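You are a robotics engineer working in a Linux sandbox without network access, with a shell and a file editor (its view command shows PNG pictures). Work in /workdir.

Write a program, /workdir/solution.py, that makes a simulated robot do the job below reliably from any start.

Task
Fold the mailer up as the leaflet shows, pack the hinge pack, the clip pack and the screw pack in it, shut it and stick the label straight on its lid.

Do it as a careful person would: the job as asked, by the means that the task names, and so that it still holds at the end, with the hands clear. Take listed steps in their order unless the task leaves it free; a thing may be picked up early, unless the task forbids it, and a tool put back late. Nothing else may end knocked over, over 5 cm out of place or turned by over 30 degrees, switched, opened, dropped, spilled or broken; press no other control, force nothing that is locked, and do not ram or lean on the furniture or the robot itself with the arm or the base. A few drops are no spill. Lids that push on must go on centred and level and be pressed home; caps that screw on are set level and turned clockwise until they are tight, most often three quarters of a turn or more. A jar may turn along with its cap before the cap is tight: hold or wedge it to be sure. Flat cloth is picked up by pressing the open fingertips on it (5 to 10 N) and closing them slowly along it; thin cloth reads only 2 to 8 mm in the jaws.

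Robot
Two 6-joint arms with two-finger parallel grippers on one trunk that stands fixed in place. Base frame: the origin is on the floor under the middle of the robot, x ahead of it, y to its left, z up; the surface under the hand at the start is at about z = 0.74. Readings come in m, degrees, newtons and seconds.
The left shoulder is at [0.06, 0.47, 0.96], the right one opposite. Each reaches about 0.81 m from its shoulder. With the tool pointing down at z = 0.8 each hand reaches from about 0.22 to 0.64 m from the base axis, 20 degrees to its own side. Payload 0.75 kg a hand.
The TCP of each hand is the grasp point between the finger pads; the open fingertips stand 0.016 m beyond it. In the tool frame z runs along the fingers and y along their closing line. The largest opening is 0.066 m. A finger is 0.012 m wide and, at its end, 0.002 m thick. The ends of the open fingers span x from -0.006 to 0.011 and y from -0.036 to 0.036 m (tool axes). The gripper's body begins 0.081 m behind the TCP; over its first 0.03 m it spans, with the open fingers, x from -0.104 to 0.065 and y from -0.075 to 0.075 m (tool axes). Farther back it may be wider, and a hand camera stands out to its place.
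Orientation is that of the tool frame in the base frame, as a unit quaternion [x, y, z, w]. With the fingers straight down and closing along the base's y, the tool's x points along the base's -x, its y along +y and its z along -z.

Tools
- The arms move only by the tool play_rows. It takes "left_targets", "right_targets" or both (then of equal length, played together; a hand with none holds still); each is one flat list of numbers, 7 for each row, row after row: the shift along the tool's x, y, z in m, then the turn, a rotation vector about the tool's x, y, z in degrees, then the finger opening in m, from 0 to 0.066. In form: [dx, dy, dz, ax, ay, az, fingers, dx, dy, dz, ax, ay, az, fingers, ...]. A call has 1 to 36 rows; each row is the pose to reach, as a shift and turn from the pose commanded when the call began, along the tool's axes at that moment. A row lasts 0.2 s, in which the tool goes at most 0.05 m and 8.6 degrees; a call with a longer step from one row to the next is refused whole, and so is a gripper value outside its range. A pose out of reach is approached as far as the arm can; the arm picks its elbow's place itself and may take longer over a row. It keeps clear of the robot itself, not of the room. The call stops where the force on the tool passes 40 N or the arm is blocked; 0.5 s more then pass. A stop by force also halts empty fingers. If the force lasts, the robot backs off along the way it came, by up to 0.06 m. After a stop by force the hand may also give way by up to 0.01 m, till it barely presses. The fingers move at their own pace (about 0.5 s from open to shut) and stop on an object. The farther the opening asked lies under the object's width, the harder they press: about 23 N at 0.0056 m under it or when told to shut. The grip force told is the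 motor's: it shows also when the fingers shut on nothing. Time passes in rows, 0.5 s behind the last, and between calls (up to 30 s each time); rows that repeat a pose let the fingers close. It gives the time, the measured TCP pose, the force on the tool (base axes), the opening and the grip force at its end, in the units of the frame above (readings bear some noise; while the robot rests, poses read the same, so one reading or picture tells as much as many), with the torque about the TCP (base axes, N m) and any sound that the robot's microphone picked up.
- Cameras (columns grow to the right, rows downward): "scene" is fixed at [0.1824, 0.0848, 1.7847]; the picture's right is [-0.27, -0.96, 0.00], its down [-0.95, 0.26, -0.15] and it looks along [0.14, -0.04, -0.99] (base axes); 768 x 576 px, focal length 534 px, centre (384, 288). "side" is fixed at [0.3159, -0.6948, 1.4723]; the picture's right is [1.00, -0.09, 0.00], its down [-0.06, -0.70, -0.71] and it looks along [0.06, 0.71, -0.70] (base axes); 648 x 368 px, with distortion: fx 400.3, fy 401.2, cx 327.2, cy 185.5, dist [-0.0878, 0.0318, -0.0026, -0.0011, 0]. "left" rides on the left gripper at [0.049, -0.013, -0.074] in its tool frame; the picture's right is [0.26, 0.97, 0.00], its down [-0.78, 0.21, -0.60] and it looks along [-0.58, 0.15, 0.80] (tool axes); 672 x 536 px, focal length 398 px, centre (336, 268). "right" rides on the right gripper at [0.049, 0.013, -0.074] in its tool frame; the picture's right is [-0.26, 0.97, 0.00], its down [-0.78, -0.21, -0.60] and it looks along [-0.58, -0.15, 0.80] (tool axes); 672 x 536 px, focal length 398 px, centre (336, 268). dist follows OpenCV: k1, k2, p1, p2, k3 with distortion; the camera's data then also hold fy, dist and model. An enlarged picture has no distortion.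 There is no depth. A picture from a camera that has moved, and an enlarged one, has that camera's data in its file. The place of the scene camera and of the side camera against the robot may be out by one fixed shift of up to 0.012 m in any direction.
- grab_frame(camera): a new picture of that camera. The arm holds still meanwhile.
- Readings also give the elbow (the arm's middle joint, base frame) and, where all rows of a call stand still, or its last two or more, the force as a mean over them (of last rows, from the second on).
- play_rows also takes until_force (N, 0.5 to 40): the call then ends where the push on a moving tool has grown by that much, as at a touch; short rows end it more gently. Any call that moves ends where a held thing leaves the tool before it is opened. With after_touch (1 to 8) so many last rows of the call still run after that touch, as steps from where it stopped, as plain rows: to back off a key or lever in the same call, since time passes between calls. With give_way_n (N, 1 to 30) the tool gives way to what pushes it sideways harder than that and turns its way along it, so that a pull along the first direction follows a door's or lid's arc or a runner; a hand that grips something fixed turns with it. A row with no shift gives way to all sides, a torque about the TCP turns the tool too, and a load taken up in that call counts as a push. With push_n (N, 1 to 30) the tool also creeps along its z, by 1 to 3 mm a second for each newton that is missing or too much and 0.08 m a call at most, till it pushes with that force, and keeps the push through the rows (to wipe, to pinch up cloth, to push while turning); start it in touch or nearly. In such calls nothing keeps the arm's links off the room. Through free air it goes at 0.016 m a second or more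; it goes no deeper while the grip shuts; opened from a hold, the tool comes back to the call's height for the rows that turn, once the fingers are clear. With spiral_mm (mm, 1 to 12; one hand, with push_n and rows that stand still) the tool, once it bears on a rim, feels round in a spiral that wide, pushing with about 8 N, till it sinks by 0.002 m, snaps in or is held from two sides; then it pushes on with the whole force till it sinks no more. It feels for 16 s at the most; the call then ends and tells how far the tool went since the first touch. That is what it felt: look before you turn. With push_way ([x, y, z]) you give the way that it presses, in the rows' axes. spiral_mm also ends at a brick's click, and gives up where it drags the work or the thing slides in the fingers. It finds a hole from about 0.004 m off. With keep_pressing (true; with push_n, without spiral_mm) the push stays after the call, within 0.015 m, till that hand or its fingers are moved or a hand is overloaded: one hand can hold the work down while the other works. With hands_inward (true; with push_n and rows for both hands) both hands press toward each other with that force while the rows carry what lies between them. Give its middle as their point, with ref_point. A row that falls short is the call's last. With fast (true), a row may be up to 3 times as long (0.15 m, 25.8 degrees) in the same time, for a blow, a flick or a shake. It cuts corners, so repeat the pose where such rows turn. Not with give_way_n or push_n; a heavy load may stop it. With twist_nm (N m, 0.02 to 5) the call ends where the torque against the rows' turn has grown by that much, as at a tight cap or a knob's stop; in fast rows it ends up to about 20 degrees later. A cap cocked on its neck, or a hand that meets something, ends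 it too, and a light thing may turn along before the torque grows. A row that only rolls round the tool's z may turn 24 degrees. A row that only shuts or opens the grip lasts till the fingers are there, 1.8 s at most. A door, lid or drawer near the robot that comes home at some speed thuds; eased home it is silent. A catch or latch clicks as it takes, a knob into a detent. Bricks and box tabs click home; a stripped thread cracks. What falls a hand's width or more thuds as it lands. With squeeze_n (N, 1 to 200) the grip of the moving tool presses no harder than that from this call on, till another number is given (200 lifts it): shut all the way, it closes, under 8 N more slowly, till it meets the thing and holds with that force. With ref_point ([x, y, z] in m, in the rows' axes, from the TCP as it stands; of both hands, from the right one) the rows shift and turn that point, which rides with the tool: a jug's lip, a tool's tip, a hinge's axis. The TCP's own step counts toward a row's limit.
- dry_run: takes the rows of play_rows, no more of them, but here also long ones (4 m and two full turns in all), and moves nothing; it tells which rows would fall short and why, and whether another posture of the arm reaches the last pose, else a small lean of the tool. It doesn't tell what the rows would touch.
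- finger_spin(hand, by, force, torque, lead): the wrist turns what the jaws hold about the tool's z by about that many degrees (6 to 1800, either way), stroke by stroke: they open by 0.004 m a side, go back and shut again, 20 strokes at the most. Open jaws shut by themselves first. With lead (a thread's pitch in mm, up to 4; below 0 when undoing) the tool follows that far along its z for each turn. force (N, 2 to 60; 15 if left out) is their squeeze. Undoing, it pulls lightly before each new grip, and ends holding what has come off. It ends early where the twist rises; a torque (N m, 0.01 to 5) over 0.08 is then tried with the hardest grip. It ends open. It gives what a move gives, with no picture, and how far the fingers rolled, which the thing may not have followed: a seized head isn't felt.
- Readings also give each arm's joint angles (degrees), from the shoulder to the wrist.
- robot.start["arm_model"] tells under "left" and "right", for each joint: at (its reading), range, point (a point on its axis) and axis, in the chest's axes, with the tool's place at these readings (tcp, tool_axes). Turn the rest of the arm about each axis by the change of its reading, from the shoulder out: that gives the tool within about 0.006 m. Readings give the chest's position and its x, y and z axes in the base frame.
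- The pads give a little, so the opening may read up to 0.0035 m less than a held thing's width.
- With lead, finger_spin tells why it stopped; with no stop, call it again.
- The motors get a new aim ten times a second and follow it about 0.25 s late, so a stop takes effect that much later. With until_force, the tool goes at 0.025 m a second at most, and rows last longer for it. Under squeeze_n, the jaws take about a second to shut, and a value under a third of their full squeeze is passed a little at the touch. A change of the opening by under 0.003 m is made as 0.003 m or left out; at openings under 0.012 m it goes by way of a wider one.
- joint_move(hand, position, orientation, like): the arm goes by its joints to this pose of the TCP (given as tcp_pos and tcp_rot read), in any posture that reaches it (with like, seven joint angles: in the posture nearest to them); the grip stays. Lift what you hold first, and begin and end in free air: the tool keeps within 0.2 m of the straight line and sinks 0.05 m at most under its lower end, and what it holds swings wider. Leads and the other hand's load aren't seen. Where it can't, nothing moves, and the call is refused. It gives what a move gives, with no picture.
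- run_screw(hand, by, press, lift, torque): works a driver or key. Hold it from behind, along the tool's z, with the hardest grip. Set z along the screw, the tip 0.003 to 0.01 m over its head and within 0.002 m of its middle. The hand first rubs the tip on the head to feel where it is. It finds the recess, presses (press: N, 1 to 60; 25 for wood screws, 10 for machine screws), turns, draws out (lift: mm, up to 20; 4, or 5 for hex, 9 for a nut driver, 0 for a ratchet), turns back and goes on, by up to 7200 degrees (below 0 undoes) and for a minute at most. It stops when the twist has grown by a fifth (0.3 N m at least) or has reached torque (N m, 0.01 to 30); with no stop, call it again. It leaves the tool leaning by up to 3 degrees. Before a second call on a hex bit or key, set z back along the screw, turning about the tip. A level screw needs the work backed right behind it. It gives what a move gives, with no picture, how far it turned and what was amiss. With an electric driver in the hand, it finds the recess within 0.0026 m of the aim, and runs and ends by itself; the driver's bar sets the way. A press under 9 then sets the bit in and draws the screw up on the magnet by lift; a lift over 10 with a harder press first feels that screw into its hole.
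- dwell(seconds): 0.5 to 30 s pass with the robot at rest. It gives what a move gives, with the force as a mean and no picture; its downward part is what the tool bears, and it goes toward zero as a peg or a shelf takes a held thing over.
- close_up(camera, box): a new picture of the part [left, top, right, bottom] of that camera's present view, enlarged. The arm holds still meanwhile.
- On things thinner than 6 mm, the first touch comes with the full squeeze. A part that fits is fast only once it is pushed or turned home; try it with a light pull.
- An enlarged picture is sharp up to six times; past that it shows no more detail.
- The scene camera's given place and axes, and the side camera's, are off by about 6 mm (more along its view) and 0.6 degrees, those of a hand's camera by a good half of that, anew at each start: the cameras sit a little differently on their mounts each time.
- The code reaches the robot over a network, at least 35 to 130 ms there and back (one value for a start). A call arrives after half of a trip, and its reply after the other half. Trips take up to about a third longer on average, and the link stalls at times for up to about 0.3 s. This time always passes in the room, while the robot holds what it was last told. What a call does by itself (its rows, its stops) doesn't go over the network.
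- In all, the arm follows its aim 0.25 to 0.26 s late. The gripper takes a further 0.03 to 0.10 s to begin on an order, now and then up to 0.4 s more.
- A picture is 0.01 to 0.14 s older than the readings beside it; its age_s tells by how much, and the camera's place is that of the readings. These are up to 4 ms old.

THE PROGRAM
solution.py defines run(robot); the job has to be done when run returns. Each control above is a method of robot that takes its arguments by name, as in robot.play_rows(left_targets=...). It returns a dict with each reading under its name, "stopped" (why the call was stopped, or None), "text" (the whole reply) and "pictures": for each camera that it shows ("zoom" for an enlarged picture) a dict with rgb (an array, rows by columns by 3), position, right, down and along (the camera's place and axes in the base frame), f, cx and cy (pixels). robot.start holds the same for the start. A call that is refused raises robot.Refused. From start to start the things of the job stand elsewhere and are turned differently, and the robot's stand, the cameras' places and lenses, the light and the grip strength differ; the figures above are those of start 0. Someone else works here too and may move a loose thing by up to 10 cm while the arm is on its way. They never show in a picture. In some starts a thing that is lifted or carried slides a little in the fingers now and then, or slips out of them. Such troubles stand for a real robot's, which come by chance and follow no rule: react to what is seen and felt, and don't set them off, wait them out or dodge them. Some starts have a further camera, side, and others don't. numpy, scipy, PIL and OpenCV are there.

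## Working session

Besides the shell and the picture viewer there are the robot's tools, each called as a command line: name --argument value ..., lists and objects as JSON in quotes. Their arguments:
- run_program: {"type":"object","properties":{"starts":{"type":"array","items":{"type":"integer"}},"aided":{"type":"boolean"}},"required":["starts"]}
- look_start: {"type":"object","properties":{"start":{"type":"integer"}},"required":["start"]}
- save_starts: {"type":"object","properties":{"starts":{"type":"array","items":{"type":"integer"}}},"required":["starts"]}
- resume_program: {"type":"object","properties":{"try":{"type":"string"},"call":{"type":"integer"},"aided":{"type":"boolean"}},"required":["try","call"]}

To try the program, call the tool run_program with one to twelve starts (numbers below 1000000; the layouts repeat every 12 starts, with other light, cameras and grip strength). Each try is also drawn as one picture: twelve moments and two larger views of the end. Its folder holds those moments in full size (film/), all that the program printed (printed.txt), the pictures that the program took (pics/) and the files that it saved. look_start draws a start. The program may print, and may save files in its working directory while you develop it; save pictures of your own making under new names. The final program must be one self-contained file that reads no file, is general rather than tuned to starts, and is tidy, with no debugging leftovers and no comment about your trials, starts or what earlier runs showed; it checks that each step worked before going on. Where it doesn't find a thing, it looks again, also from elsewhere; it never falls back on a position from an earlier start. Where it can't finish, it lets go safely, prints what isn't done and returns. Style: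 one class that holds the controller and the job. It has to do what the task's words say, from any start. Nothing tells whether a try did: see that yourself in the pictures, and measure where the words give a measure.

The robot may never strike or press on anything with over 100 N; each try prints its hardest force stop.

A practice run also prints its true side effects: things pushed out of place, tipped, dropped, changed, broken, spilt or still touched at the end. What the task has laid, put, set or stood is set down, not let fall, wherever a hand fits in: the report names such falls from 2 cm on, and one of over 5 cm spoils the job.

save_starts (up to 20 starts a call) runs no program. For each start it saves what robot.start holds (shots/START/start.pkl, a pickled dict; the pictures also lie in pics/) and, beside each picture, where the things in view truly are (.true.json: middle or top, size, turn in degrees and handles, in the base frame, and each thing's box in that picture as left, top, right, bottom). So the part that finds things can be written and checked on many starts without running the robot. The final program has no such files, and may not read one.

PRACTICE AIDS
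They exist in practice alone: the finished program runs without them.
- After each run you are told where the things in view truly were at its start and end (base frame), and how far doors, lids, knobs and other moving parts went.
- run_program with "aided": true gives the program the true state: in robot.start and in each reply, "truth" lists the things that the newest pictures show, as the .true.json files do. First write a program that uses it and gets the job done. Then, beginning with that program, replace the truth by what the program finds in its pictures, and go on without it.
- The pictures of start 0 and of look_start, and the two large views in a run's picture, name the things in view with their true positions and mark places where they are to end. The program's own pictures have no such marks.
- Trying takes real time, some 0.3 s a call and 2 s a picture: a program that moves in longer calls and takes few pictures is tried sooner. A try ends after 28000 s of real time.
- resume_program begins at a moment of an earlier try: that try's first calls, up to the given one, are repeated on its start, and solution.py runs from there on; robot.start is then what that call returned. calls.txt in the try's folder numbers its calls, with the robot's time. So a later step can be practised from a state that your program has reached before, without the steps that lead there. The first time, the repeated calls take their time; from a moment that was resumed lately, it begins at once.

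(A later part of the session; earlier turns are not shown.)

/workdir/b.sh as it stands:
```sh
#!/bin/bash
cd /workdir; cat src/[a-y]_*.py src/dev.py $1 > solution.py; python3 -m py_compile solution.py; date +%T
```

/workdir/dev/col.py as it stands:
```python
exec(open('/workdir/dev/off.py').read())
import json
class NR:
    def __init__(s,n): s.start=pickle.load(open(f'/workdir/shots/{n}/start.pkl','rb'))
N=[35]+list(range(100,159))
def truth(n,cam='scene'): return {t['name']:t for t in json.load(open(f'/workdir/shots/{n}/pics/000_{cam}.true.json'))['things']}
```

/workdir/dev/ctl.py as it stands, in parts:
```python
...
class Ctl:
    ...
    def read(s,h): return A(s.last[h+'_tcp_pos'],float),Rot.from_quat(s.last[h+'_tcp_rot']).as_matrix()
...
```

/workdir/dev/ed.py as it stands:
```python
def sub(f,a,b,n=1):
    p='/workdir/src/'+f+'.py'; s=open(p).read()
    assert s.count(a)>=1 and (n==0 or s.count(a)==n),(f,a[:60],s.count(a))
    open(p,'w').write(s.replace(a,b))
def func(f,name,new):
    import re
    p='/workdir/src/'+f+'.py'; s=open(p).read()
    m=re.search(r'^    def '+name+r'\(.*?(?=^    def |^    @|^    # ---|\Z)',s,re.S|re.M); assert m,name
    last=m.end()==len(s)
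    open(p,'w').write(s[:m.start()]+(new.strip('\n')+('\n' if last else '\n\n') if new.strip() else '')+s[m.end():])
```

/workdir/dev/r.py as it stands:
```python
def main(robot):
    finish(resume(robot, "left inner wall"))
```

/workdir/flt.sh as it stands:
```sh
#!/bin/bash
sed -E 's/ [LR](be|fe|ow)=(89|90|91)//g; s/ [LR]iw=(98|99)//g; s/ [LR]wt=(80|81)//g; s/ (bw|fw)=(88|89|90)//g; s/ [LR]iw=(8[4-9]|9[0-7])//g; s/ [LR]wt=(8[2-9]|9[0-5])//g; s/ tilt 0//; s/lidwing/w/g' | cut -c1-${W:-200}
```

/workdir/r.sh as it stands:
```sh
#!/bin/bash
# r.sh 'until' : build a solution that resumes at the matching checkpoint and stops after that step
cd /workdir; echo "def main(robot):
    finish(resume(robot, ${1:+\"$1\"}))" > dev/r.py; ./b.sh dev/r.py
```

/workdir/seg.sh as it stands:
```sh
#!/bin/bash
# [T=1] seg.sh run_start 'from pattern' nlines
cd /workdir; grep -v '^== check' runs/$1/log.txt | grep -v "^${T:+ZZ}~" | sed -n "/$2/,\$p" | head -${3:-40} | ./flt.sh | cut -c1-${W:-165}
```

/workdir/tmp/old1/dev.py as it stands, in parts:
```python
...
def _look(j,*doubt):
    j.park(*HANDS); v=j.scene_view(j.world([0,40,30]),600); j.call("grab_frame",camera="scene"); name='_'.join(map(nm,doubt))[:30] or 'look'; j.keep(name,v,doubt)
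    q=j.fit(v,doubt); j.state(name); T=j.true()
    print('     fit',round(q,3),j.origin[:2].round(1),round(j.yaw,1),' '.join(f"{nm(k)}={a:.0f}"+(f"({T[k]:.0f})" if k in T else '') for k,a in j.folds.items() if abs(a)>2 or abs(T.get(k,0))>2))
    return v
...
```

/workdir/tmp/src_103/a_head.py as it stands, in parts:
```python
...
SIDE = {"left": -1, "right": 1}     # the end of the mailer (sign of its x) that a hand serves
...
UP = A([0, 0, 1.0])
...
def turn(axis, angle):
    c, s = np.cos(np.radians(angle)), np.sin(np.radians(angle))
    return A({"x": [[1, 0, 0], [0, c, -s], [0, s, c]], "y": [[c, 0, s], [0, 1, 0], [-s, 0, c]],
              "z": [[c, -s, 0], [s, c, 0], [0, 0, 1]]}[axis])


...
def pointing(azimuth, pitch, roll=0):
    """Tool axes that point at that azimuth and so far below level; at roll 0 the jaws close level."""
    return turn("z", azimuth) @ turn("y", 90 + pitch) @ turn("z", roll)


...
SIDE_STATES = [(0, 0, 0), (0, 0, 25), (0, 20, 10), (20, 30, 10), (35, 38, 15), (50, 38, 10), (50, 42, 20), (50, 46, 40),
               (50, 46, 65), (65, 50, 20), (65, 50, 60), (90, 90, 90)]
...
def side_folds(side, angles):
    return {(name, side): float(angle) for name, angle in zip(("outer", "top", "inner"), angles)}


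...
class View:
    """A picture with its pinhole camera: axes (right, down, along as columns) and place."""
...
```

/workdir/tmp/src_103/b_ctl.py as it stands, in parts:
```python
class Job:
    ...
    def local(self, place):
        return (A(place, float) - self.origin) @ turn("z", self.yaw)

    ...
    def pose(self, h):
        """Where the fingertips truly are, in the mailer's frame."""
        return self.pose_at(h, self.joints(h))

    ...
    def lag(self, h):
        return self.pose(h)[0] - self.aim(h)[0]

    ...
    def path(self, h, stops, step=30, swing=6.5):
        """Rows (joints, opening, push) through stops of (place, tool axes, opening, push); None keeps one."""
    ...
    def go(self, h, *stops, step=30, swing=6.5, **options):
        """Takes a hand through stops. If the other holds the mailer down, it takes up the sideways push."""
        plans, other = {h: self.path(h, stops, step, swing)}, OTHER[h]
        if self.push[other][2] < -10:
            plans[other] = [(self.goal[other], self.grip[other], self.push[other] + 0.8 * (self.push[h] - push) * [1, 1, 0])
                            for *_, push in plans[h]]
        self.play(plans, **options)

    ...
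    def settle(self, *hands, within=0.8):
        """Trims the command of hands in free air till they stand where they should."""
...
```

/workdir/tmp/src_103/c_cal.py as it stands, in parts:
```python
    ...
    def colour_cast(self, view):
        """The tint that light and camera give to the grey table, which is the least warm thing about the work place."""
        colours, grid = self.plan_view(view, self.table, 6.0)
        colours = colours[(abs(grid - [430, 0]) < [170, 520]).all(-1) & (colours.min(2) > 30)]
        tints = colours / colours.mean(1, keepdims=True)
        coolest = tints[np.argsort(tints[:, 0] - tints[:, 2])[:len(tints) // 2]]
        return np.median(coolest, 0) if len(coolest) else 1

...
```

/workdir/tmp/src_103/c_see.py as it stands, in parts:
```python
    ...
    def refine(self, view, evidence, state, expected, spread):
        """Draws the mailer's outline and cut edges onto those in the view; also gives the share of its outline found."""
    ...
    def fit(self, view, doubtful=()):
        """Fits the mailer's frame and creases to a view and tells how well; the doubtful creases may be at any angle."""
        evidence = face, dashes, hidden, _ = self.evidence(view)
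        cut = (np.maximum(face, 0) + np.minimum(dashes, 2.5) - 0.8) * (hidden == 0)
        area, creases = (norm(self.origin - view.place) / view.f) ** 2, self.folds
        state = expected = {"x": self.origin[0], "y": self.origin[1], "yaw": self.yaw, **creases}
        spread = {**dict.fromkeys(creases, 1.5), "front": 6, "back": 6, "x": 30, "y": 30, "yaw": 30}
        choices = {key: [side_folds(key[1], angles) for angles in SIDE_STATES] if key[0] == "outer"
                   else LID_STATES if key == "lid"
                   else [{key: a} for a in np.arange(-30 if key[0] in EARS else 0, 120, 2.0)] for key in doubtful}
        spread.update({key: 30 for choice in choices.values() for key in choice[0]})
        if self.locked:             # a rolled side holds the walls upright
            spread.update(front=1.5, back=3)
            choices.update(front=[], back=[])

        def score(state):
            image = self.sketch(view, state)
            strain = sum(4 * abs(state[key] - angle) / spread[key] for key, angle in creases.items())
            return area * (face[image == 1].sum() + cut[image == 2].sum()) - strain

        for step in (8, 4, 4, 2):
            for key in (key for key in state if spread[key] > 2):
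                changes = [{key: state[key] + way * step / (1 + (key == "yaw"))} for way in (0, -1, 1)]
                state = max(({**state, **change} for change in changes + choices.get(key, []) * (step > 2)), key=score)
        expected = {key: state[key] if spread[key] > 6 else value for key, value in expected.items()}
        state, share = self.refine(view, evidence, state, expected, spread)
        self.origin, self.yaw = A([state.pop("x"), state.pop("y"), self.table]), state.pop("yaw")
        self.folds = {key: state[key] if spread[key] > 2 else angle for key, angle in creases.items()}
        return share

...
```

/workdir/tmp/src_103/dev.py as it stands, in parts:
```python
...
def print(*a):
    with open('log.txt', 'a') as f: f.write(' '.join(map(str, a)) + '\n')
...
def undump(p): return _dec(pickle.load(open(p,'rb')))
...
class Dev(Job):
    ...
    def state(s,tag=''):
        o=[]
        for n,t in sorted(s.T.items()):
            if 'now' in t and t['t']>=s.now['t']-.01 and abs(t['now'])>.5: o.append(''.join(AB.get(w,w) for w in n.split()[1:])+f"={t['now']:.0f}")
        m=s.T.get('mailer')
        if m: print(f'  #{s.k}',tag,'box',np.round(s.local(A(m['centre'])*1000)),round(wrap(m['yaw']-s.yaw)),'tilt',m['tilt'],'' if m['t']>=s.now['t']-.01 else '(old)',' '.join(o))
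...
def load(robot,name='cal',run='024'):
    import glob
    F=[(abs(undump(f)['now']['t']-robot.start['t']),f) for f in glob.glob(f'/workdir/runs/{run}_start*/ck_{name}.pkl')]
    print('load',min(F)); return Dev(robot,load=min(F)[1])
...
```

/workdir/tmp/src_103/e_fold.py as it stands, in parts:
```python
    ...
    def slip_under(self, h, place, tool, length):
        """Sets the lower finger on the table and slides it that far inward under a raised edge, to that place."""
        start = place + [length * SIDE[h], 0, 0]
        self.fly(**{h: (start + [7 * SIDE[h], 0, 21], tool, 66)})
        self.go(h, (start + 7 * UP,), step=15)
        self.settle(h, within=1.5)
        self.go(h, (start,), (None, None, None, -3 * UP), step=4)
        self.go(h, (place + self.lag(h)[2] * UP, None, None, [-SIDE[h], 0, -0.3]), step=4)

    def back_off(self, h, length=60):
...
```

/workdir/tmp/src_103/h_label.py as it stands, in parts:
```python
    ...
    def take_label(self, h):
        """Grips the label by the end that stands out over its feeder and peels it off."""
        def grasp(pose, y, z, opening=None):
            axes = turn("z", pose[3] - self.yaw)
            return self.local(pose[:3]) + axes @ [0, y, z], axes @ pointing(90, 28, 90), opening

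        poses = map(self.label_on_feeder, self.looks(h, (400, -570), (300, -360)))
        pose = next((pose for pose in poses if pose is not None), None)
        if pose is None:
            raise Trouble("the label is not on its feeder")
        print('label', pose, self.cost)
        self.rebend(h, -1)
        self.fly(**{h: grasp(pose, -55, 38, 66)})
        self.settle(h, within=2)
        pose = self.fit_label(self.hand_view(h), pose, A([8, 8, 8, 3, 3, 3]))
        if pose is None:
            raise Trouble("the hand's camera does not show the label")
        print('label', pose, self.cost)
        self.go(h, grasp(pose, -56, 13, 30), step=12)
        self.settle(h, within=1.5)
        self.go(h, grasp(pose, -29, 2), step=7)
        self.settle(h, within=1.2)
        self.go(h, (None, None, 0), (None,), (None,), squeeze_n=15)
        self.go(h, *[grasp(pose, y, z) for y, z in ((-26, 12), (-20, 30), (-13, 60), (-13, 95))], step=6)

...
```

```bash
cd /workdir && python3 - <<'E'
import sys
sys.path.insert(0,'dev')
from ed import *
sub('e_fold','''        """Sets the lower finger on the table and slides it that far inward under a raised edge, to that place."""''','''        """Feels for the table and takes the lower finger that far inward under a raised edge, to that place."""''')
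sub('e_fold','''        self.go(h, (place + self.lag(h)[2] * UP, None, None, [-SIDE[h], 0, -0.3]), step=4)
''','''        clear = (self.lag(h)[2] + 2) * UP       # a tip that rubs on the table digs in
        self.go(h, (start + clear, None, None, 0 * UP), (place + clear, None, None, [-SIDE[h], 0, 0]), step=4)
''')
sub('c_see','''        expected = {key: state[key] if spread[key] > 6''','''        for side in (-1, 1):
            if state["outer", side] > 72:       # a side stands that steep only when it is rolled
                state.update(side_folds(side, SIDE_STATES[-1]))
                creases.update(side_folds(side, SIDE_STATES[-1]))
                spread.update(side_folds(side, [1.5] * 3))
        expected = {key: state[key] if spread[key] > 6''')
E
cat > tmp/c8.py <<'E'
exec(open('/workdir/dev/col.py').read())
j=Job(NR(35))
import re
src=open('/workdir/src/c_see.py').read()
for run in sorted(glob.glob('/workdir/runs/103_start*')+glob.glob('/workdir/runs/099_start*')):
  out=[]
  for f in sorted(glob.glob(run+'/g*_look.pkl')):
    g=undump(f)
    if not any(k[0]=='outer' for k in g['doubt']): continue
    v=g['view']; cam=v.hand or 'scene'; j.table=g['table']
    p=run+'/pics/000_scene'
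    if not os.path.exists(p+'.png'): p=sorted(glob.glob(f'/workdir/runs/*_start{run.split("start")[1]}/pics/000_scene.png'))[0][:-4]
    d=json.load(open(p+'.json')); d['rgb']=cv2.imread(p+'.png')[:,:,::-1]; cast=j.colour_cast(View(d))
    j.hidden=lambda view:g['hid']
    v.soft=cv2.GaussianBlur(v.rgb.astype(np.float32),(0,0),0.7)/cast
    j.origin,j.yaw,j.folds=g['origin'],g['yaw'],dict(g['folds']); m=[k[1] for k in g['doubt'] if k[0]=='outer'][0]
    j.locked={k for k in (-1,1) if j.folds['inner',k]>85}
    co={}
    def ref(view,ev,state,ex,sp): co.update(state); return Job.refine(j,view,ev,state,ex,sp)
    j.refine=ref
    q=Job.fit(j,v,g['doubt'])
    out.append(f"{'LR'[m>0]}{int(g['folds']['outer',m])}:{q:.2f} "+','.join(f"{j.folds[k,m]:.0f}" for k in ('outer','top','inner')))
  print(run[-11:],' | '.join(out))
E
python3 tmp/c8.py
```

```text
099_start24 L0:0.99 2,-2,2 | L50:0.93 50,44,14 | L90:0.68 90,90,90 | L90:0.92 90,90,90 | R50:0.99 49,50,15 | R90:1.00 90,90,90
099_start25 L50:0.97 49,36,27 | L90:0.97 90,90,90 | R50:0.99 52,45,2 | R90:0.99 90,90,90
099_start26 L50:0.97 51,57,8 | L90:0.96 90,90,90 | R0:0.98 4,0,3 | R2:0.96 4,4,3 | R2:0.97 4,4,6 | R1:0.97 4,4,9
099_start27 L50:0.98 49,40,26 | L90:0.96 90,90,90 | R50:0.97 45,53,7 | R90:0.98 90,90,90
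099_start28 
099_start29 L50:0.98 49,39,8 | L90:0.95 90,90,90 | R50:1.00 49,57,2 | R90:0.33 90,90,90
099_start30 L50:0.93 51,49,39 | L90:0.93 90,90,90 | R50:0.99 48,45,17 | R90:0.98 90,90,90
099_start31 L50:0.93 49,45,11 | L90:0.91 90,90,90 | R50:1.00 51,46,13 | R90:0.99 90,90,90
099_start32 L50:0.97 49,33,35 | L90:0.96 90,90,90 | R0:0.98 7,2,-0 | R0:0.98 6,4,3 | R0:0.97 6,3,8 | R0:0.98 6,2,10
099_start33 L50:0.95 50,38,26 | L90:0.92 90,90,90 | R50:0.99 51,52,9 | R90:0.98 90,90,90
099_start34 
099_start35 
103_start36 L50:0.96 51,44,10 | L90:0.81 50,69,52 | L90:0.92 49,44,44 | L49:0.93 53,41,41 | L52:0.91 53,41,42
103_start37 L50:0.99 49,46,17 | L90:0.96 90,90,90 | R50:0.97 49,47,43 | R90:0.99 90,90,90
103_start38 L0:0.95 4,2,-1 | L4:0.95 4,1,5 | L50:0.96 52,39,26 | L90:0.96 90,90,90 | R50:0.97 49,48,42 | R90:0.99 90,90,90
103_start39 L50:0.98 51,45,19 | L90:0.97 90,90,90 | R50:0.98 51,45,43 | R90:0.99 90,90,90
103_start40 L50:0.98 50,38,17 | L90:1.00 90,90,90 | R50:0.99 51,40,16 | R90:0.98 90,90,90
103_start41 L50:0.92 52,44,-0 | L90:0.91 90,90,90 | R50:1.00 49,41,25 | R90:1.00 90,90,90 | R90:1.00 90,90,90 | R90:1.00 90,90,90 | R90:0.99 90,90,90
103_start42 L50:0.81 49,40,17 | L90:0.97 90,90,90 | R50:0.98 52,29,25 | R90:0.98 90,90,90
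103_start43 L50:0.96 49,50,5 | L90:0.94 90,90,90 | R50:0.99 48,34,27 | R90:0.99 90,90,90 | R90:1.00 90,90,90 | R90:0.99 90,90,90 | R89:0.99 90,90,90
103_start44 L50:0.92 49,33,31 | L90:0.76 90,90,90 | R50:0.99 53,35,24 | R90:1.00 90,90,90
103_start45 L50:0.96 51,58,19 | L90:0.99 90,90,90 | R50:0.98 48,52,5 | R90:0.99 90,90,90
103_start46 L50:0.92 51,46,22 | L90:0.92 90,90,90 | R50:0.99 57,24,30 | R90:0.99 90,90,90
103_start47 L50:0.97 50,46,8 | L90:0.94 90,90,90 | R50:0.99 47,47,12 | R90:0.96 90,90,90
```

```bash
cd /workdir && ls runs/103_start38/pics | tail -30 | tr '\n' ' '; python3 - <<'E'
import cv2,glob,numpy as np
F=sorted(glob.glob('/workdir/runs/103_start38/pics/*right.png'))[-1:]+sorted(glob.glob('/workdir/runs/103_start37/pics/*right.png'))[-1:]
print(F)
ims=[cv2.resize(cv2.imread(f),(672,536)) for f in F]
s=cv2.imread('/workdir/runs/103_start38/pics/000_side.png')
cv2.imwrite('/workdir/tmp/a.png',np.hstack(ims))
E
```

```text
794_zoom.json 794_zoom.png 798_right.json 798_right.png 806_zoom.json 806_zoom.png 807_zoom.json 807_zoom.png 808_scene.json 808_scene.png 809_zoom.json 809_zoom.png 814_right.json 814_right.png 822_zoom.json 822_zoom.png 823_zoom.json 823_zoom.png 824_scene.json 824_scene.png 825_zoom.json 825_zoom.png 829_right.json 829_right.png 837_zoom.json 837_zoom.png 838_zoom.json 838_zoom.png 839_zoom.json 839_zoom.png ['/workdir/runs/103_start38/pics/829_right.png', '/workdir/runs/103_start37/pics/705_right.png']
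```

View /workdir/tmp/a.png

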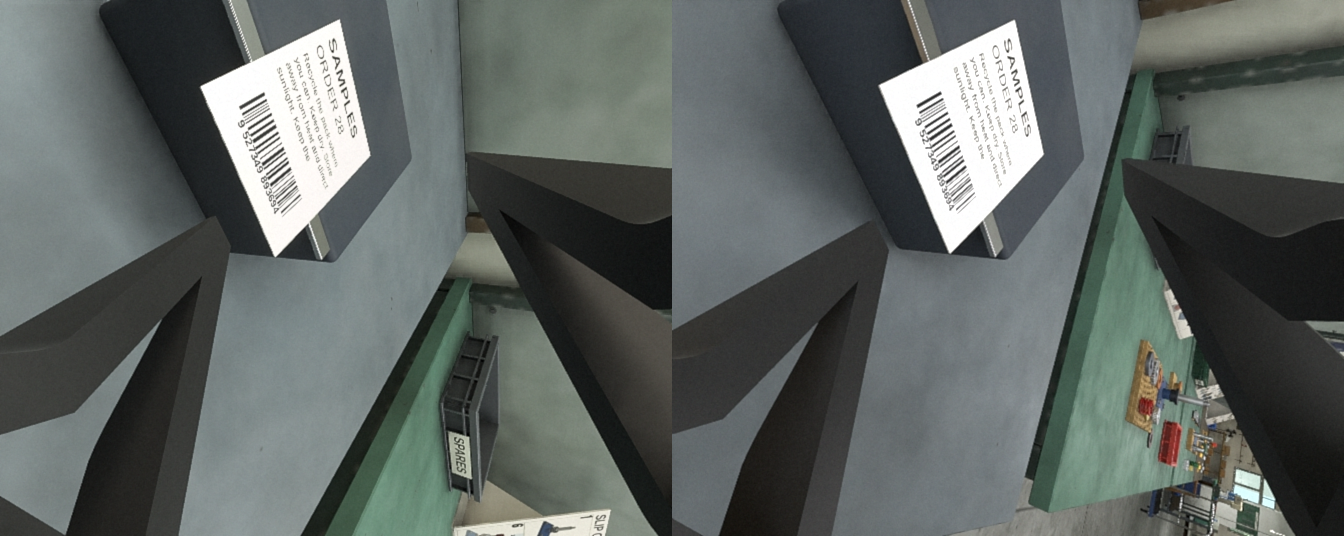

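```bash
cd /workdir && python3 - <<'E'
import sys
sys.path.insert(0,'dev')
from ed import *
sub('h_label','''        """Grips the label by the end that stands out over its feeder and peels it off."""
        def grasp(pose, y, z, opening=None):
            axes = turn("z", pose[3] - self.yaw)
            return self.local(pose[:3]) + axes @ [0, y, z], axes @ pointing(90, 28, 90), opening
''','''        """Grips the label by the end that stands out over its feeder and peels it off.

        The jaws come on from the side, as the robot's stand may leave no room behind the hand."""
        def grasp(y, z, opening=None, aside=0):
            axes = turn("z", pose[3] - self.yaw)
            x = np.copysign(aside, pose[3] + 90)
            return self.local(pose[:3]) + axes @ [x, y, z], axes @ pointing(90, 28, 90), opening
''')
sub('h_label','grasp(pose, -55, 38, 66)','grasp(-50, 44, 66)')
sub('h_label','''        self.go(h, grasp(pose, -56, 13, 30), step=12)
        self.settle(h, within=1.5)
        self.go(h, grasp(pose, -29, 2), step=7)
''','''        self.go(h, grasp(-32, 36, 30, 54), grasp(-30, 2, 30, 54), step=14)
        self.settle(h, within=1.5)
        self.go(h, grasp(-29, 2), step=9)
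''')
sub('h_label','grasp(pose, y, z) for','grasp(y, z) for')
E
./r.sh 'left inner wall'; grep -n 'checkpoint' runs/103_start36/log.txt | tail -7; grep 'checkpoint the_label0' runs/103_start38/log.txt
```

```text
17:58:43
137:== checkpoint the_left_ears0 call 249 t=364.3
173:== checkpoint the_left_side_wall0 call 283 t=455.4
221:== checkpoint the_left_inner_wall0 call 332 t=551.4
253:== checkpoint the_left_inner_wall1 call 365 t=609.1
281:== checkpoint the_left_inner_wall2 call 393 t=663.8
310:== checkpoint the_left_inner_wall3 call 424 t=722.0
329:== checkpoint end call 444 t=760.2
== checkpoint the_label0 call 706 t=1312.5
```

resume_program --try "103_start36" --call 332 --aided true

```text
start 36: the program ran to its end; ended at 792 s after 187 calls; force stops 1, the hardest at 40 N; side effects: none; picture: runs/104_start36/film.png
truly, at the start (base frame, m): mailer middle [0.317, 0.055, 0.741], turned -78.0 degrees; hinge pack middle [0.272, 0.342, 0.748], turned -142.0 degrees; mailer inside top [0.321, 0.055, 0.743], turned -78.0 degrees; clip pack middle [0.572, 0.273, 0.748], turned -105.0 degrees; screw pack middle [0.392, 0.306, 0.748], turned 17.0 degrees; label middle [0.461, -0.352, 0.815], turned -79.0 degrees; mailer left lid wing middle [0.454, 0.193, 0.741], turned to 0.0 degrees (shut 90.0, open 0.0); mailer left back ear middle [0.371, 0.187, 0.741], turned to 0.0 degrees (shut 90.0, open 0.0); mailer left inner wall middle [0.278, 0.238, 0.741], turned to 0.0 degrees (shut 90.0, open 0.0); mailer right front ear middle [0.263, -0.078, 0.741], turned to -0.0 degrees (shut 90.0, open 0.0); mailer right outer wall middle [0.343, -0.069, 0.741], turned to -0.0 degrees (shut 90.0, open 0.0); mailer left wall top middle [0.284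, 0.208, 0.741], turned to 0.0 degrees (shut 90.0, open 0.0); mailer front wall middle [0.238, 0.038, 0.741], turned to 0.0 degrees (shut 90.0, open 0.0); mailer right wall top middle [0.35, -0.099, 0.741], turned to 0.0 degrees (shut 90.0, open 0.0); mailer left outer wall middle [0.291, 0.178, 0.741], turned to -0.0 degrees (shut 90.0, open 0.0); mailer right inner wall middle [0.356, -0.129, 0.741], turned to 0.0 degrees (shut 90.0, open 0.0)
truly, at the end (base frame, m): mailer middle [0.376, -0.026, 0.741], turned -85.0 degrees; hinge pack middle [0.272, 0.342, 0.748], turned -142.0 degrees; mailer inside top [0.38, -0.025, 0.743], turned -85.0 degrees; clip pack middle [0.572, 0.273, 0.748], turned -105.0 degrees; screw pack middle [0.392, 0.306, 0.748], turned 17.0 degrees; label middle [0.461, -0.352, 0.815], turned -79.0 degrees; label feeder middle [0.501, -0.344, 0.777], turned -79.0 degrees; mailer right inner wall middle [0.392, -0.212, 0.742], turned to 0.0 degrees (shut 90.0, open 0.0); mailer right front ear middle [0.324, -0.148, 0.767], turned to -13.4 degrees (shut 90.0, open 0.0); mailer right wall top middle [0.389, -0.182, 0.742], turned to -0.0 degrees (shut 90.0, open 0.0); mailer right lid wing middle [0.448, -0.127, 0.849], turned to 0.1 degrees (shut 90.0, open 0.0); mailer left wall top middle [0.365, 0.109, 0.786], turned to 42.2 degrees (shut 90.0, open 0.0); mailer left lid wing middle [0.428, 0.086, 0.85], turned to 5.6 degrees (shut 90.0, open 0.0); mailer right outer wall middle [0.386, -0.151, 0.742], turned to 0.3 degrees (shut 90.0, open 0.0); mailer left inner wall middle [0.367, 0.084, 0.8], turned to 67.0 degrees (shut 90.0, open 0.0); mailer right back ear middle [0.446, -0.138, 0.767], turned to -11.3 degrees (shut 90.0, open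 0.0)
truly, parts that move: mailer left lid wing turns from 90 (shut) to 0 (open) degrees: 0 at the start, -0.9 to 24.2 on the way, 5.6 at the end; mailer left back ear turns from 90 (shut) to 0 (open) degrees: 0 at the start, -25.3 to 141.9 on the way, 84 at the end; mailer left inner wall turns from 90 (shut) to 0 (open) degrees: 0 at the start, 0 to 112.9 on the way, 67 at the end; mailer right front ear turns from 90 (shut) to 0 (open) degrees: -0 at the start, -28.4 to -0 on the way, -13.4 at the end; mailer right outer wall turns from 90 (shut) to 0 (open) degrees: -0 at the start, -0 to 0.3 on the way, 0.3 at the end; mailer left wall top turns from 90 (shut) to 0 (open) degrees: 0 at the start, -0.5 to 75.6 on the way, 42.2 at the end; mailer front wall turns from 90 (shut) to 0 (open) degrees: 0 at the start, 0 to 147 on the way, 85.4 at the end; mailer right wall top turns from 90 (shut) to 0 (open) degrees: 0 at the start, -0.2 to 0 on the way, -0 at the end
```

resume_program --try "103_start38" --call 706 --aided false

```text
start 38: the program ran to its end; ended at 1411 s after 78 calls; force stops 2, the hardest at 42 N; side effects: none; picture: runs/105_start38/film.png
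truly, at the start (base frame, m): mailer middle [0.362, 0.025, 0.741], turned -60.0 degrees; hinge pack middle [0.578, 0.421, 0.748], turned 56.0 degrees; mailer inside top [0.366, 0.027, 0.743], turned -60.0 degrees; clip pack middle [0.495, 0.289, 0.748], turned 142.0 degrees; screw pack middle [0.389, 0.27, 0.748], turned 108.0 degrees; label middle [0.368, -0.345, 0.815], turned -82.0 degrees; mailer right front ear middle [0.352, -0.118, 0.741], turned to -0.0 degrees (shut 90.0, open 0.0); mailer front wall middle [0.292, -0.016, 0.741], turned to 0.0 degrees (shut 90.0, open 0.0); mailer right outer wall middle [0.425, -0.084, 0.741], turned to -0.0 degrees (shut 90.0, open 0.0); mailer right wall top middle [0.44, -0.111, 0.741], turned to 0.0 degrees (shut 90.0, open 0.0); mailer right inner wall middle [0.456, -0.137, 0.741], turned to 0.0 degrees (shut 90.0, open 0.0); mailer right back ear middle [0.491, -0.038, 0.741], turned to 0.0 degrees (shut 90.0, open 0.0); mailer left back ear middle [0.373, 0.168, 0.741], turned to 0.0 degrees (shut 90.0, open 0.0); mailer back wall middle [0.433, 0.066, 0.741], turned to -0.0 degrees (shut 90.0, open 0.0); mailer left inner wall middle [0.269, 0.187, 0.741], turned to 0.0 degrees (shut 90.0, open 0.0); mailer left lid wing middle [0.45, 0.199, 0.741], turned to 0.0 degrees (shut 90.0, open 0.0)
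truly, at the end (base frame, m): mailer middle [0.391, 0.041, 0.741], turned -87.0 degrees; hinge pack middle [0.4, -0.005, 0.751], turned 3.0 degrees; mailer inside top [0.395, 0.041, 0.743], turned -87.0 degrees; clip pack middle [0.393, 0.093, 0.751], turned 0.0 degrees; screw pack middle [0.398, 0.046, 0.751], turned -177.0 degrees; label middle [0.368, -0.345, 0.815], turned -82.0 degrees; label feeder middle [0.408, -0.34, 0.777], turned -82.0 degrees; mailer left wall top middle [0.386, 0.136, 0.796], turned to 93.7 degrees (shut 90.0, open 0.0); mailer left front ear middle [0.356, 0.135, 0.768], turned to 89.5 degrees (shut 90.0, open 0.0); mailer left outer wall middle [0.386, 0.139, 0.769], turned to 89.5 degrees (shut 90.0, open 0.0); mailer left inner wall middle [0.387, 0.132, 0.769], turned to 85.5 degrees (shut 90.0, open 0.0); mailer left lid wing middle [0.387, 0.125, 0.774], turned to 97.4 degrees (shut 90.0, open 0.0); mailer left back ear middle [0.416, 0.137, 0.767], turned to 89.5 degrees (shut 90.0, open 0.0); mailer right wall top middle [0.395, -0.054, 0.796], turned to 94.6 degrees (shut 90.0, open 0.0); mailer right front ear middle [0.364, -0.055, 0.768], turned to 89.5 degrees (shut 90.0, open 0.0); mailer right outer wall middle [0.395, -0.057, 0.769], turned to 89.5 degrees (shut 90.0, open 0.0)
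truly, parts that move: mailer right front ear turns from 90 (shut) to 0 (open) degrees: -0 at the start, -51.5 to 153 on the way, 89.5 at the end; mailer front wall turns from 90 (shut) to 0 (open) degrees: 0 at the start, 0 to 152.7 on the way, 89.1 at the end; mailer right outer wall turns from 90 (shut) to 0 (open) degrees: -0 at the start, -0 to 90.5 on the way, 89.5 at the end; mailer right wall top turns from 90 (shut) to 0 (open) degrees: 0 at the start, 0 to 98.8 on the way, 94.6 at the end; mailer right inner wall turns from 90 (shut) to 0 (open) degrees: 0 at the start, 0 to 109.2 on the way, 84.7 at the end; mailer right back ear turns from 90 (shut) to 0 (open) degrees: 0 at the start, -7.2 to 162.5 on the way, 89.5 at the end; mailer left back ear turns from 90 (shut) to 0 (open) degrees: 0 at the start, -18.6 to 142.9 on the way, 89.5 at the end; mailer back wall turns from 90 (shut) to 0 (open) degrees: -0 at the start, -0 to 144.3 on the way, 90.4 at the end
```

```bash
cd /workdir && ls runs | tail -3; T=1 W=200 ./seg.sh 105_start38 '===== the label 0' 40; echo; W=220 ./seg.sh 104_start36 '=====' 60
```

```text
103_start47
104_start36
105_start38
===== the label 0 706 1312.5
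~ 708 t=1316.3 l p=[-85.9 -29.4  69.4] e=[ 0.1 -1.4  0.4] F=[0. 0. 0.] op=0 | r p=[ 87.1 -28.3  68.2] e=[ 1.1 -0.3 -0.8] F=[0. 0. 0.] op=0
~ 709 t=1317.1 l p=[-85.7 -28.8  68.7] e=[ 0.3 -0.8 -0.3] F=[0. 0. 0.] op=0 | r p=[ 85.6 -26.9  69.6] e=[-0.4  1.1  0.6] F=[0. 0. 0.] op=0
~ 710 t=1317.9 l p=[-85.3 -27.1  69.8] e=[0.7 0.9 0.8] F=[0. 0. 0.] op=0 | r p=[ 85.4 -28.   68.2] e=[-0.6  0.  -0.8] F=[0. 0. 0.] op=0
~ 711 t=1318.7 l p=[-86.4 -26.9  68.3] e=[-0.4  1.1 -0.7] F=[0. 0. 0.] op=0 | r p=[ 85.2 -27.9  69.8] e=[-0.8  0.1  0.8] F=[0. 0. 0.] op=0
~ 712 t=1319.5 l p=[-85.3 -26.5  70.1] e=[0.7 1.5 1.1] F=[0. 0. 0.] op=0 | r p=[ 86.7 -26.9  69.4] e=[0.7 1.1 0.4] F=[0. 0. 0.] op=0
~ 713 t=1320.9 l p=[-84.2 -27.7  61.2] e=[1.8 0.3 0.2] F=[  0.   0. -12.] op=0 | r p=[ 87.2 -29.4  58.7] e=[ 1.2 -1.4 -2.3] F=[  0.   0. -12.] op=0
~ 714 t=1322.0 l p=[-81.5 -20.2  61.1] e=[ 2.5 -6.8  0.1] F=[  0.4   2.8 -12. ] op=0 | r p=[ 86.9 -40.4  58.1] e=[-0.  -7.8 -2.9] F=[  0.3  -1.9 -12. ] op=0
~ 715 t=1323.0 l p=[-81.4 -19.9  61.1] e=[ 2.7 -6.5  0.1] F=[  0.1   3.6 -12. ] op=0 | r p=[ 87.1 -40.4  58.1] e=[ 0.2 -7.8 -2.9] F=[  0.3  -0.9 -12. ] op=0
~ 716 t=1324.0 l p=[-81.  -16.7  61.2] e=[ 3.  -3.3  0.2] F=[ -0.2   4.3 -12. ] op=0 | r p=[ 87.1 -40.2  58.2] e=[ 0.2 -7.6 -2.8] F=[  0.2   0.2 -12. ] op=0
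~ 717 t=1325.0 l p=[-81.  -16.3  61.2] e=[ 3.1 -2.9  0.2] F=[ -0.6   4.8 -12. ] op=0 | r p=[ 87.1 -40.   58.1] e=[ 0.3 -7.3 -2.9] F=[  0.2   1.2 -12. ] op=0
~ 718 t=1327.4 l p=[-84.5 -12.5  90.2] e=[-0.5  0.9 -0.8] F=[0. 0. 0.] op=10 | r p=[ 86.1 -34.1  91.9] e=[-0.8 -1.5  0.9] F=[0. 0. 0.] op=10
     fit 0.997 [392.1  43. ] -87.3 front=90 back=91
label [ 370.91 -343.32  815.01  -82.39   -0.07   -0.58] 0.9347826086956522
~ 726 t=1338.3 r p=[390.2 -89.1 119.7] e=[ 1.  -0.1  0.2] F=[0. 0. 0.] op=66
label [ 369.32 -343.61  816.66  -82.38   -0.67   -0.33] 0.9782608695652174
~ 728 t=1340.6 r p=[443.3 -69.1  82.4] e=[ 1.7 -3.   3.2] F=[0. 0. 0.] op=30
~ 729 t=1341.4 r p=[440.8 -64.9  82.4] e=[-0.7  1.2  3.2] F=[0. 0. 0.] op=30
~ 730 t=1342.2 r p=[440.8 -64.5  82.3] e=[-0.8  1.6  3.1] F=[0. 0. 0.] op=30
TEXT 731 1343.0 right hand out of reach, approached as far as the arm can: row 1 (row 1: the arm would meet the robot's body; short by 0.005 m and 1.0 degrees)
~ 731 t=1343.0 r p=[440.6 -64.3  82.5] e=[0. 0. 0.] F=[0. 0. 0.] op=30
Trouble with the label: a hand fell short of its way
~ 732 t=1345.6 r p=[440.6 -63.  143.9] e=[ 0.   1.2 -3.5] F=[0. 0. 0.] op=40
     fit 0.99 [392.2  42.7] -87.3 front=90 back=91
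labelled None 0.1956521739130435
===== the label 1 738 1351.8
label [ 370.91 -343.32  815.01  -82.39   -0.07   -0.58] 0.9347826086956522
~ 744 t=1360.7 r p=[389.1 -90.1 118.6] e=[ 0.2 -0.9 -1. ] F=[0. 0. 0.] op=66
label [ 369.31 -343.57  816.5   -82.38   -0.65   -0.29] 0.9891304347826086
TEXT 746 1363.0 right hand out of reach, approached as far as the arm can: row 8 (row 8: the arm would meet the robot's body; short by 0.004 m and 0.0 degrees)
~ 746 t=1363.0 r p=[443.2 -70.4  82.3] e=[0. 0. 0.] F=[0. 0. 0.] op=30
Trouble with the label: a hand fell short of its way
~ 747 t=1365.5 r p=[442.6 -69.7 145.9] e=[-0.5  0.7 -1.4] F=[0. 0. 0.] op=40
     fit 0.99 [392.2  43. ] -87.3 front=90 back=91
labelled None 0.20652173913043478
===== the label 2 753 1371.5
label [ 370.91 -343.31  815.02  -82.39   -0.07   -0.58] 0.9347826086956522
~ 759 t=1379.9 r p=[389.6 -89.3 119.4] e=[ 0.3 -0.3 -0.2] F=[0. 0. 0.] op=66
label [ 369.27 -343.47  816.4   -82.4    -0.66   -0.31] 0.9891304347826086
TEXT 761 1382.2 right hand out of reach, approached as far as the arm can: row 8 (row 8: the arm would meet the robot's body; short by 0.005 m and 0.0 degrees)

===== the left inner wall 0 332 551.4
  #1 held box [ 2. -6.  2.] 0  bw=84 fw=81 Lfe=85 lid=1 Rbe=-11 Rfe=-13
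nudged t=566.3 l p=[-71.9  51.3  72.4] err=[-1.9  2.9  3. ] rot=[ 0.3  0.1 -0. ] op=0.0
  #2  box [ 0. -8.  2.] 1  fw=81 Lbe=88 Liw=12 Lw=-1 Lwt=41 Rbe=-11 Rfe=-13
tip [-119.75    0.    101.97]
  #3 rolled box [ 0. -8.  2.] 1  fw=81 Lbe=124 Lfe=104 Liw=24 Low=92 Lwt=76 Rbe=-11 Rfe=-13
STOP 353 stopped in row 7 (left hand): the force on the tool passed its limit at 40 N (the readings are from after the stop); the commanded pose is now the measured one
Trouble with the left inner wall: stopped in row 7 (left hand): the force on the tool passed its limit at 40 N (the readings are from after the stop); the commanded pose is now the measured one
  #4 look box [ 2. -6.  2.] -1  Liw=19 Lw=6 Low=52 Lwt=42 Rfe=-13
     fit 0.926 [379.9 -17.4] -84.5 front=82 back=84 outerL=52(52) topL=42(42) innerL=22(19)
===== the left inner wall 1 360 590.3
  #5 look box [ 3. -6.  2.] 0  Liw=19 Lw=6 Low=42 Lwt=42 Rfe=-13
     fit 0.892 [382.8 -14.1] -87.2 front=81 back=84
  #6 held box [ 3. -6.  2.] 0  bw=84 fw=80 Lfe=85 Rbe=-11 Rfe=-13
nudged t=629.7 l p=[-72.1  52.2  70.3] err=[-2.1  3.7  0.9] rot=[0.5 0.1 0.4] op=0.0
  #7  box [ 2. -8.  2.] 1  fw=80 Lbe=88 Liw=19 Lwt=42 Rbe=-11 Rfe=-13
tip [-108.62    0.     99.29]
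  #8 rolled box [ 2. -8.  2.] 1  fw=80 Lbe=115 Lfe=100 Liw=36 Low=92 Lwt=71 Rbe=-11 Rfe=-13
  #9 down box [ 2. -8.  2.] 1  fw=80 Lwt=68 Rbe=-11 Rfe=-13
STOP 399 stopped in row 2 (left hand): the held thing left the tool; the commanded pose is now the measured one
  #10 pinched box [ 4. -7.  2.] 0  fw=82 Liw=111 Lwt=69 Rbe=-11 Rfe=-13
  #11 pushed box [ 4. -7.  2.] 0  fw=82 Liw=110 Lwt=70 Rbe=-11 Rfe=-13
  #12 locked box [ 4. -7.  2.] 0  Lbe=84 Lfe=83 Liw=74 Lw=6 Low=48 Lwt=46 Rbe=-11 Rfe=-13
clicks 0
  #13 look box [ 2. -7.  2.] -1  Liw=65 Lw=6 Low=50 Lwt=42 Rfe=-13
     fit 0.935 [382.8 -17.5] -86.3 front=84 back=83 outerL=50(50) topL=43(42) innerL=57(65)
===== the left inner wall 2 425 675.4
  #14 held box [ 2. -7.  2.] -1  bw=84 fw=83 Lfe=85 Rbe=-11 Rfe=-13
nudged t=690.3 l p=[-72.1  51.5  70.7] err=[-2.1  3.1  1.3] rot=[0.3 0.2 0.2] op=0.0
  #15  box [ 2. -8.  2.] 1  fw=83 Lbe=88 Liw=65 Lw=2 Lwt=42 Rbe=-11 Rfe=-13
tip [-88.14   0.    76.97]
  #16 rolled box [ 2. -8.  2.] 1  fw=83 Liw=72 Lwt=46 Rbe=-11 Rfe=-13
STOP 446 stopped in row 4 (left hand): the held thing left the tool; the commanded pose is now the measured one
  #17 down box [ 2. -8.  2.] 0  fw=83 Low=88 Lwt=63 Rbe=-11 Rfe=-13
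  #18 pinched box [ 3. -7.  2.] 0  fw=83 Liw=112 Lwt=68 Rbe=-11 Rfe=-13
  #19 pushed box [ 3. -7.  2.] 0  fw=83 Liw=111 Lwt=69 Rbe=-11 Rfe=-13
  #20 locked box [ 3. -7.  2.] 0  Lbe=84 Lfe=82 Liw=75 Lw=6 Low=47 Lwt=46 Rbe=-11 Rfe=-13
clicks 0
  #21 look box [ 2. -7.  2.] 0  Liw=66 Lw=6 Lwt=42 Rbe=-11 Rfe=-13
     fit 0.914 [383.5 -19.8] -85.7 front=85 back=83 outerL=49 topL=43(42) innerL=58(66)
===== the left inner wall 3 473 735.3
  #22 held box [ 2. -7.  2.] 0  bw=85 fw=84 Lfe=85 Rbe=-11 Rfe=-13
nudged t=748.0 l p=[-73.1  51.9  70.5] err=[-3.1  3.4  1.1] rot=[0.4 0.1 0.1] op=0.0
  #23  box [ 2. -8.  2.] 1  fw=84 Lbe=88 Liw=66 Lw=2 Lwt=42 Rbe=-11 Rfe=-13
tip [-88.77   0.    76.1 ]
  #24 rolled box [ 2. -9.  2.] 1  fw=84 Lbe=88 Lfe=88 Liw=71 Low=82 Lwt=45 Rbe=-11 Rfe=-13
  #25 down box [ 2. -9.  2.] 1  fw=84 Low=88 Lwt=62 Rbe=-11 Rfe=-13
  #26 pinched box [ 3. -8.  3.] 1  fw=84 Liw=113 Lwt=67 Rbe=-11 Rfe=-13
  #27 pushed box [ 3. -8.  2.] 1  fw=84 Liw=111 Lwt=69 Rbe=-11 Rfe=-13
  #28 locked box [ 3. -8.  2.] 1  Lbe=84 Lfe=85 Liw=75 Lw=6 Low=49 Lwt=46 Rbe=-11 Rfe=-13
clicks 0
  #29 look box [ 3. -7.  2.] 0  Liw=67 Lw=6 Lwt=42 Rbe=-11 Rfe=-13
     fit 0.929 [382.5 -22.7] -85.0 front=86 back=84 outerL=48 topL=44(42) innerL=59(67)
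NOT DONE the left inner wall 4 tries did not do it
  #30 end box [ 3. -7.  2.] 0  Liw=67 Lw=6 Lwt=42 Rbe=-11 Rfe=-13
```

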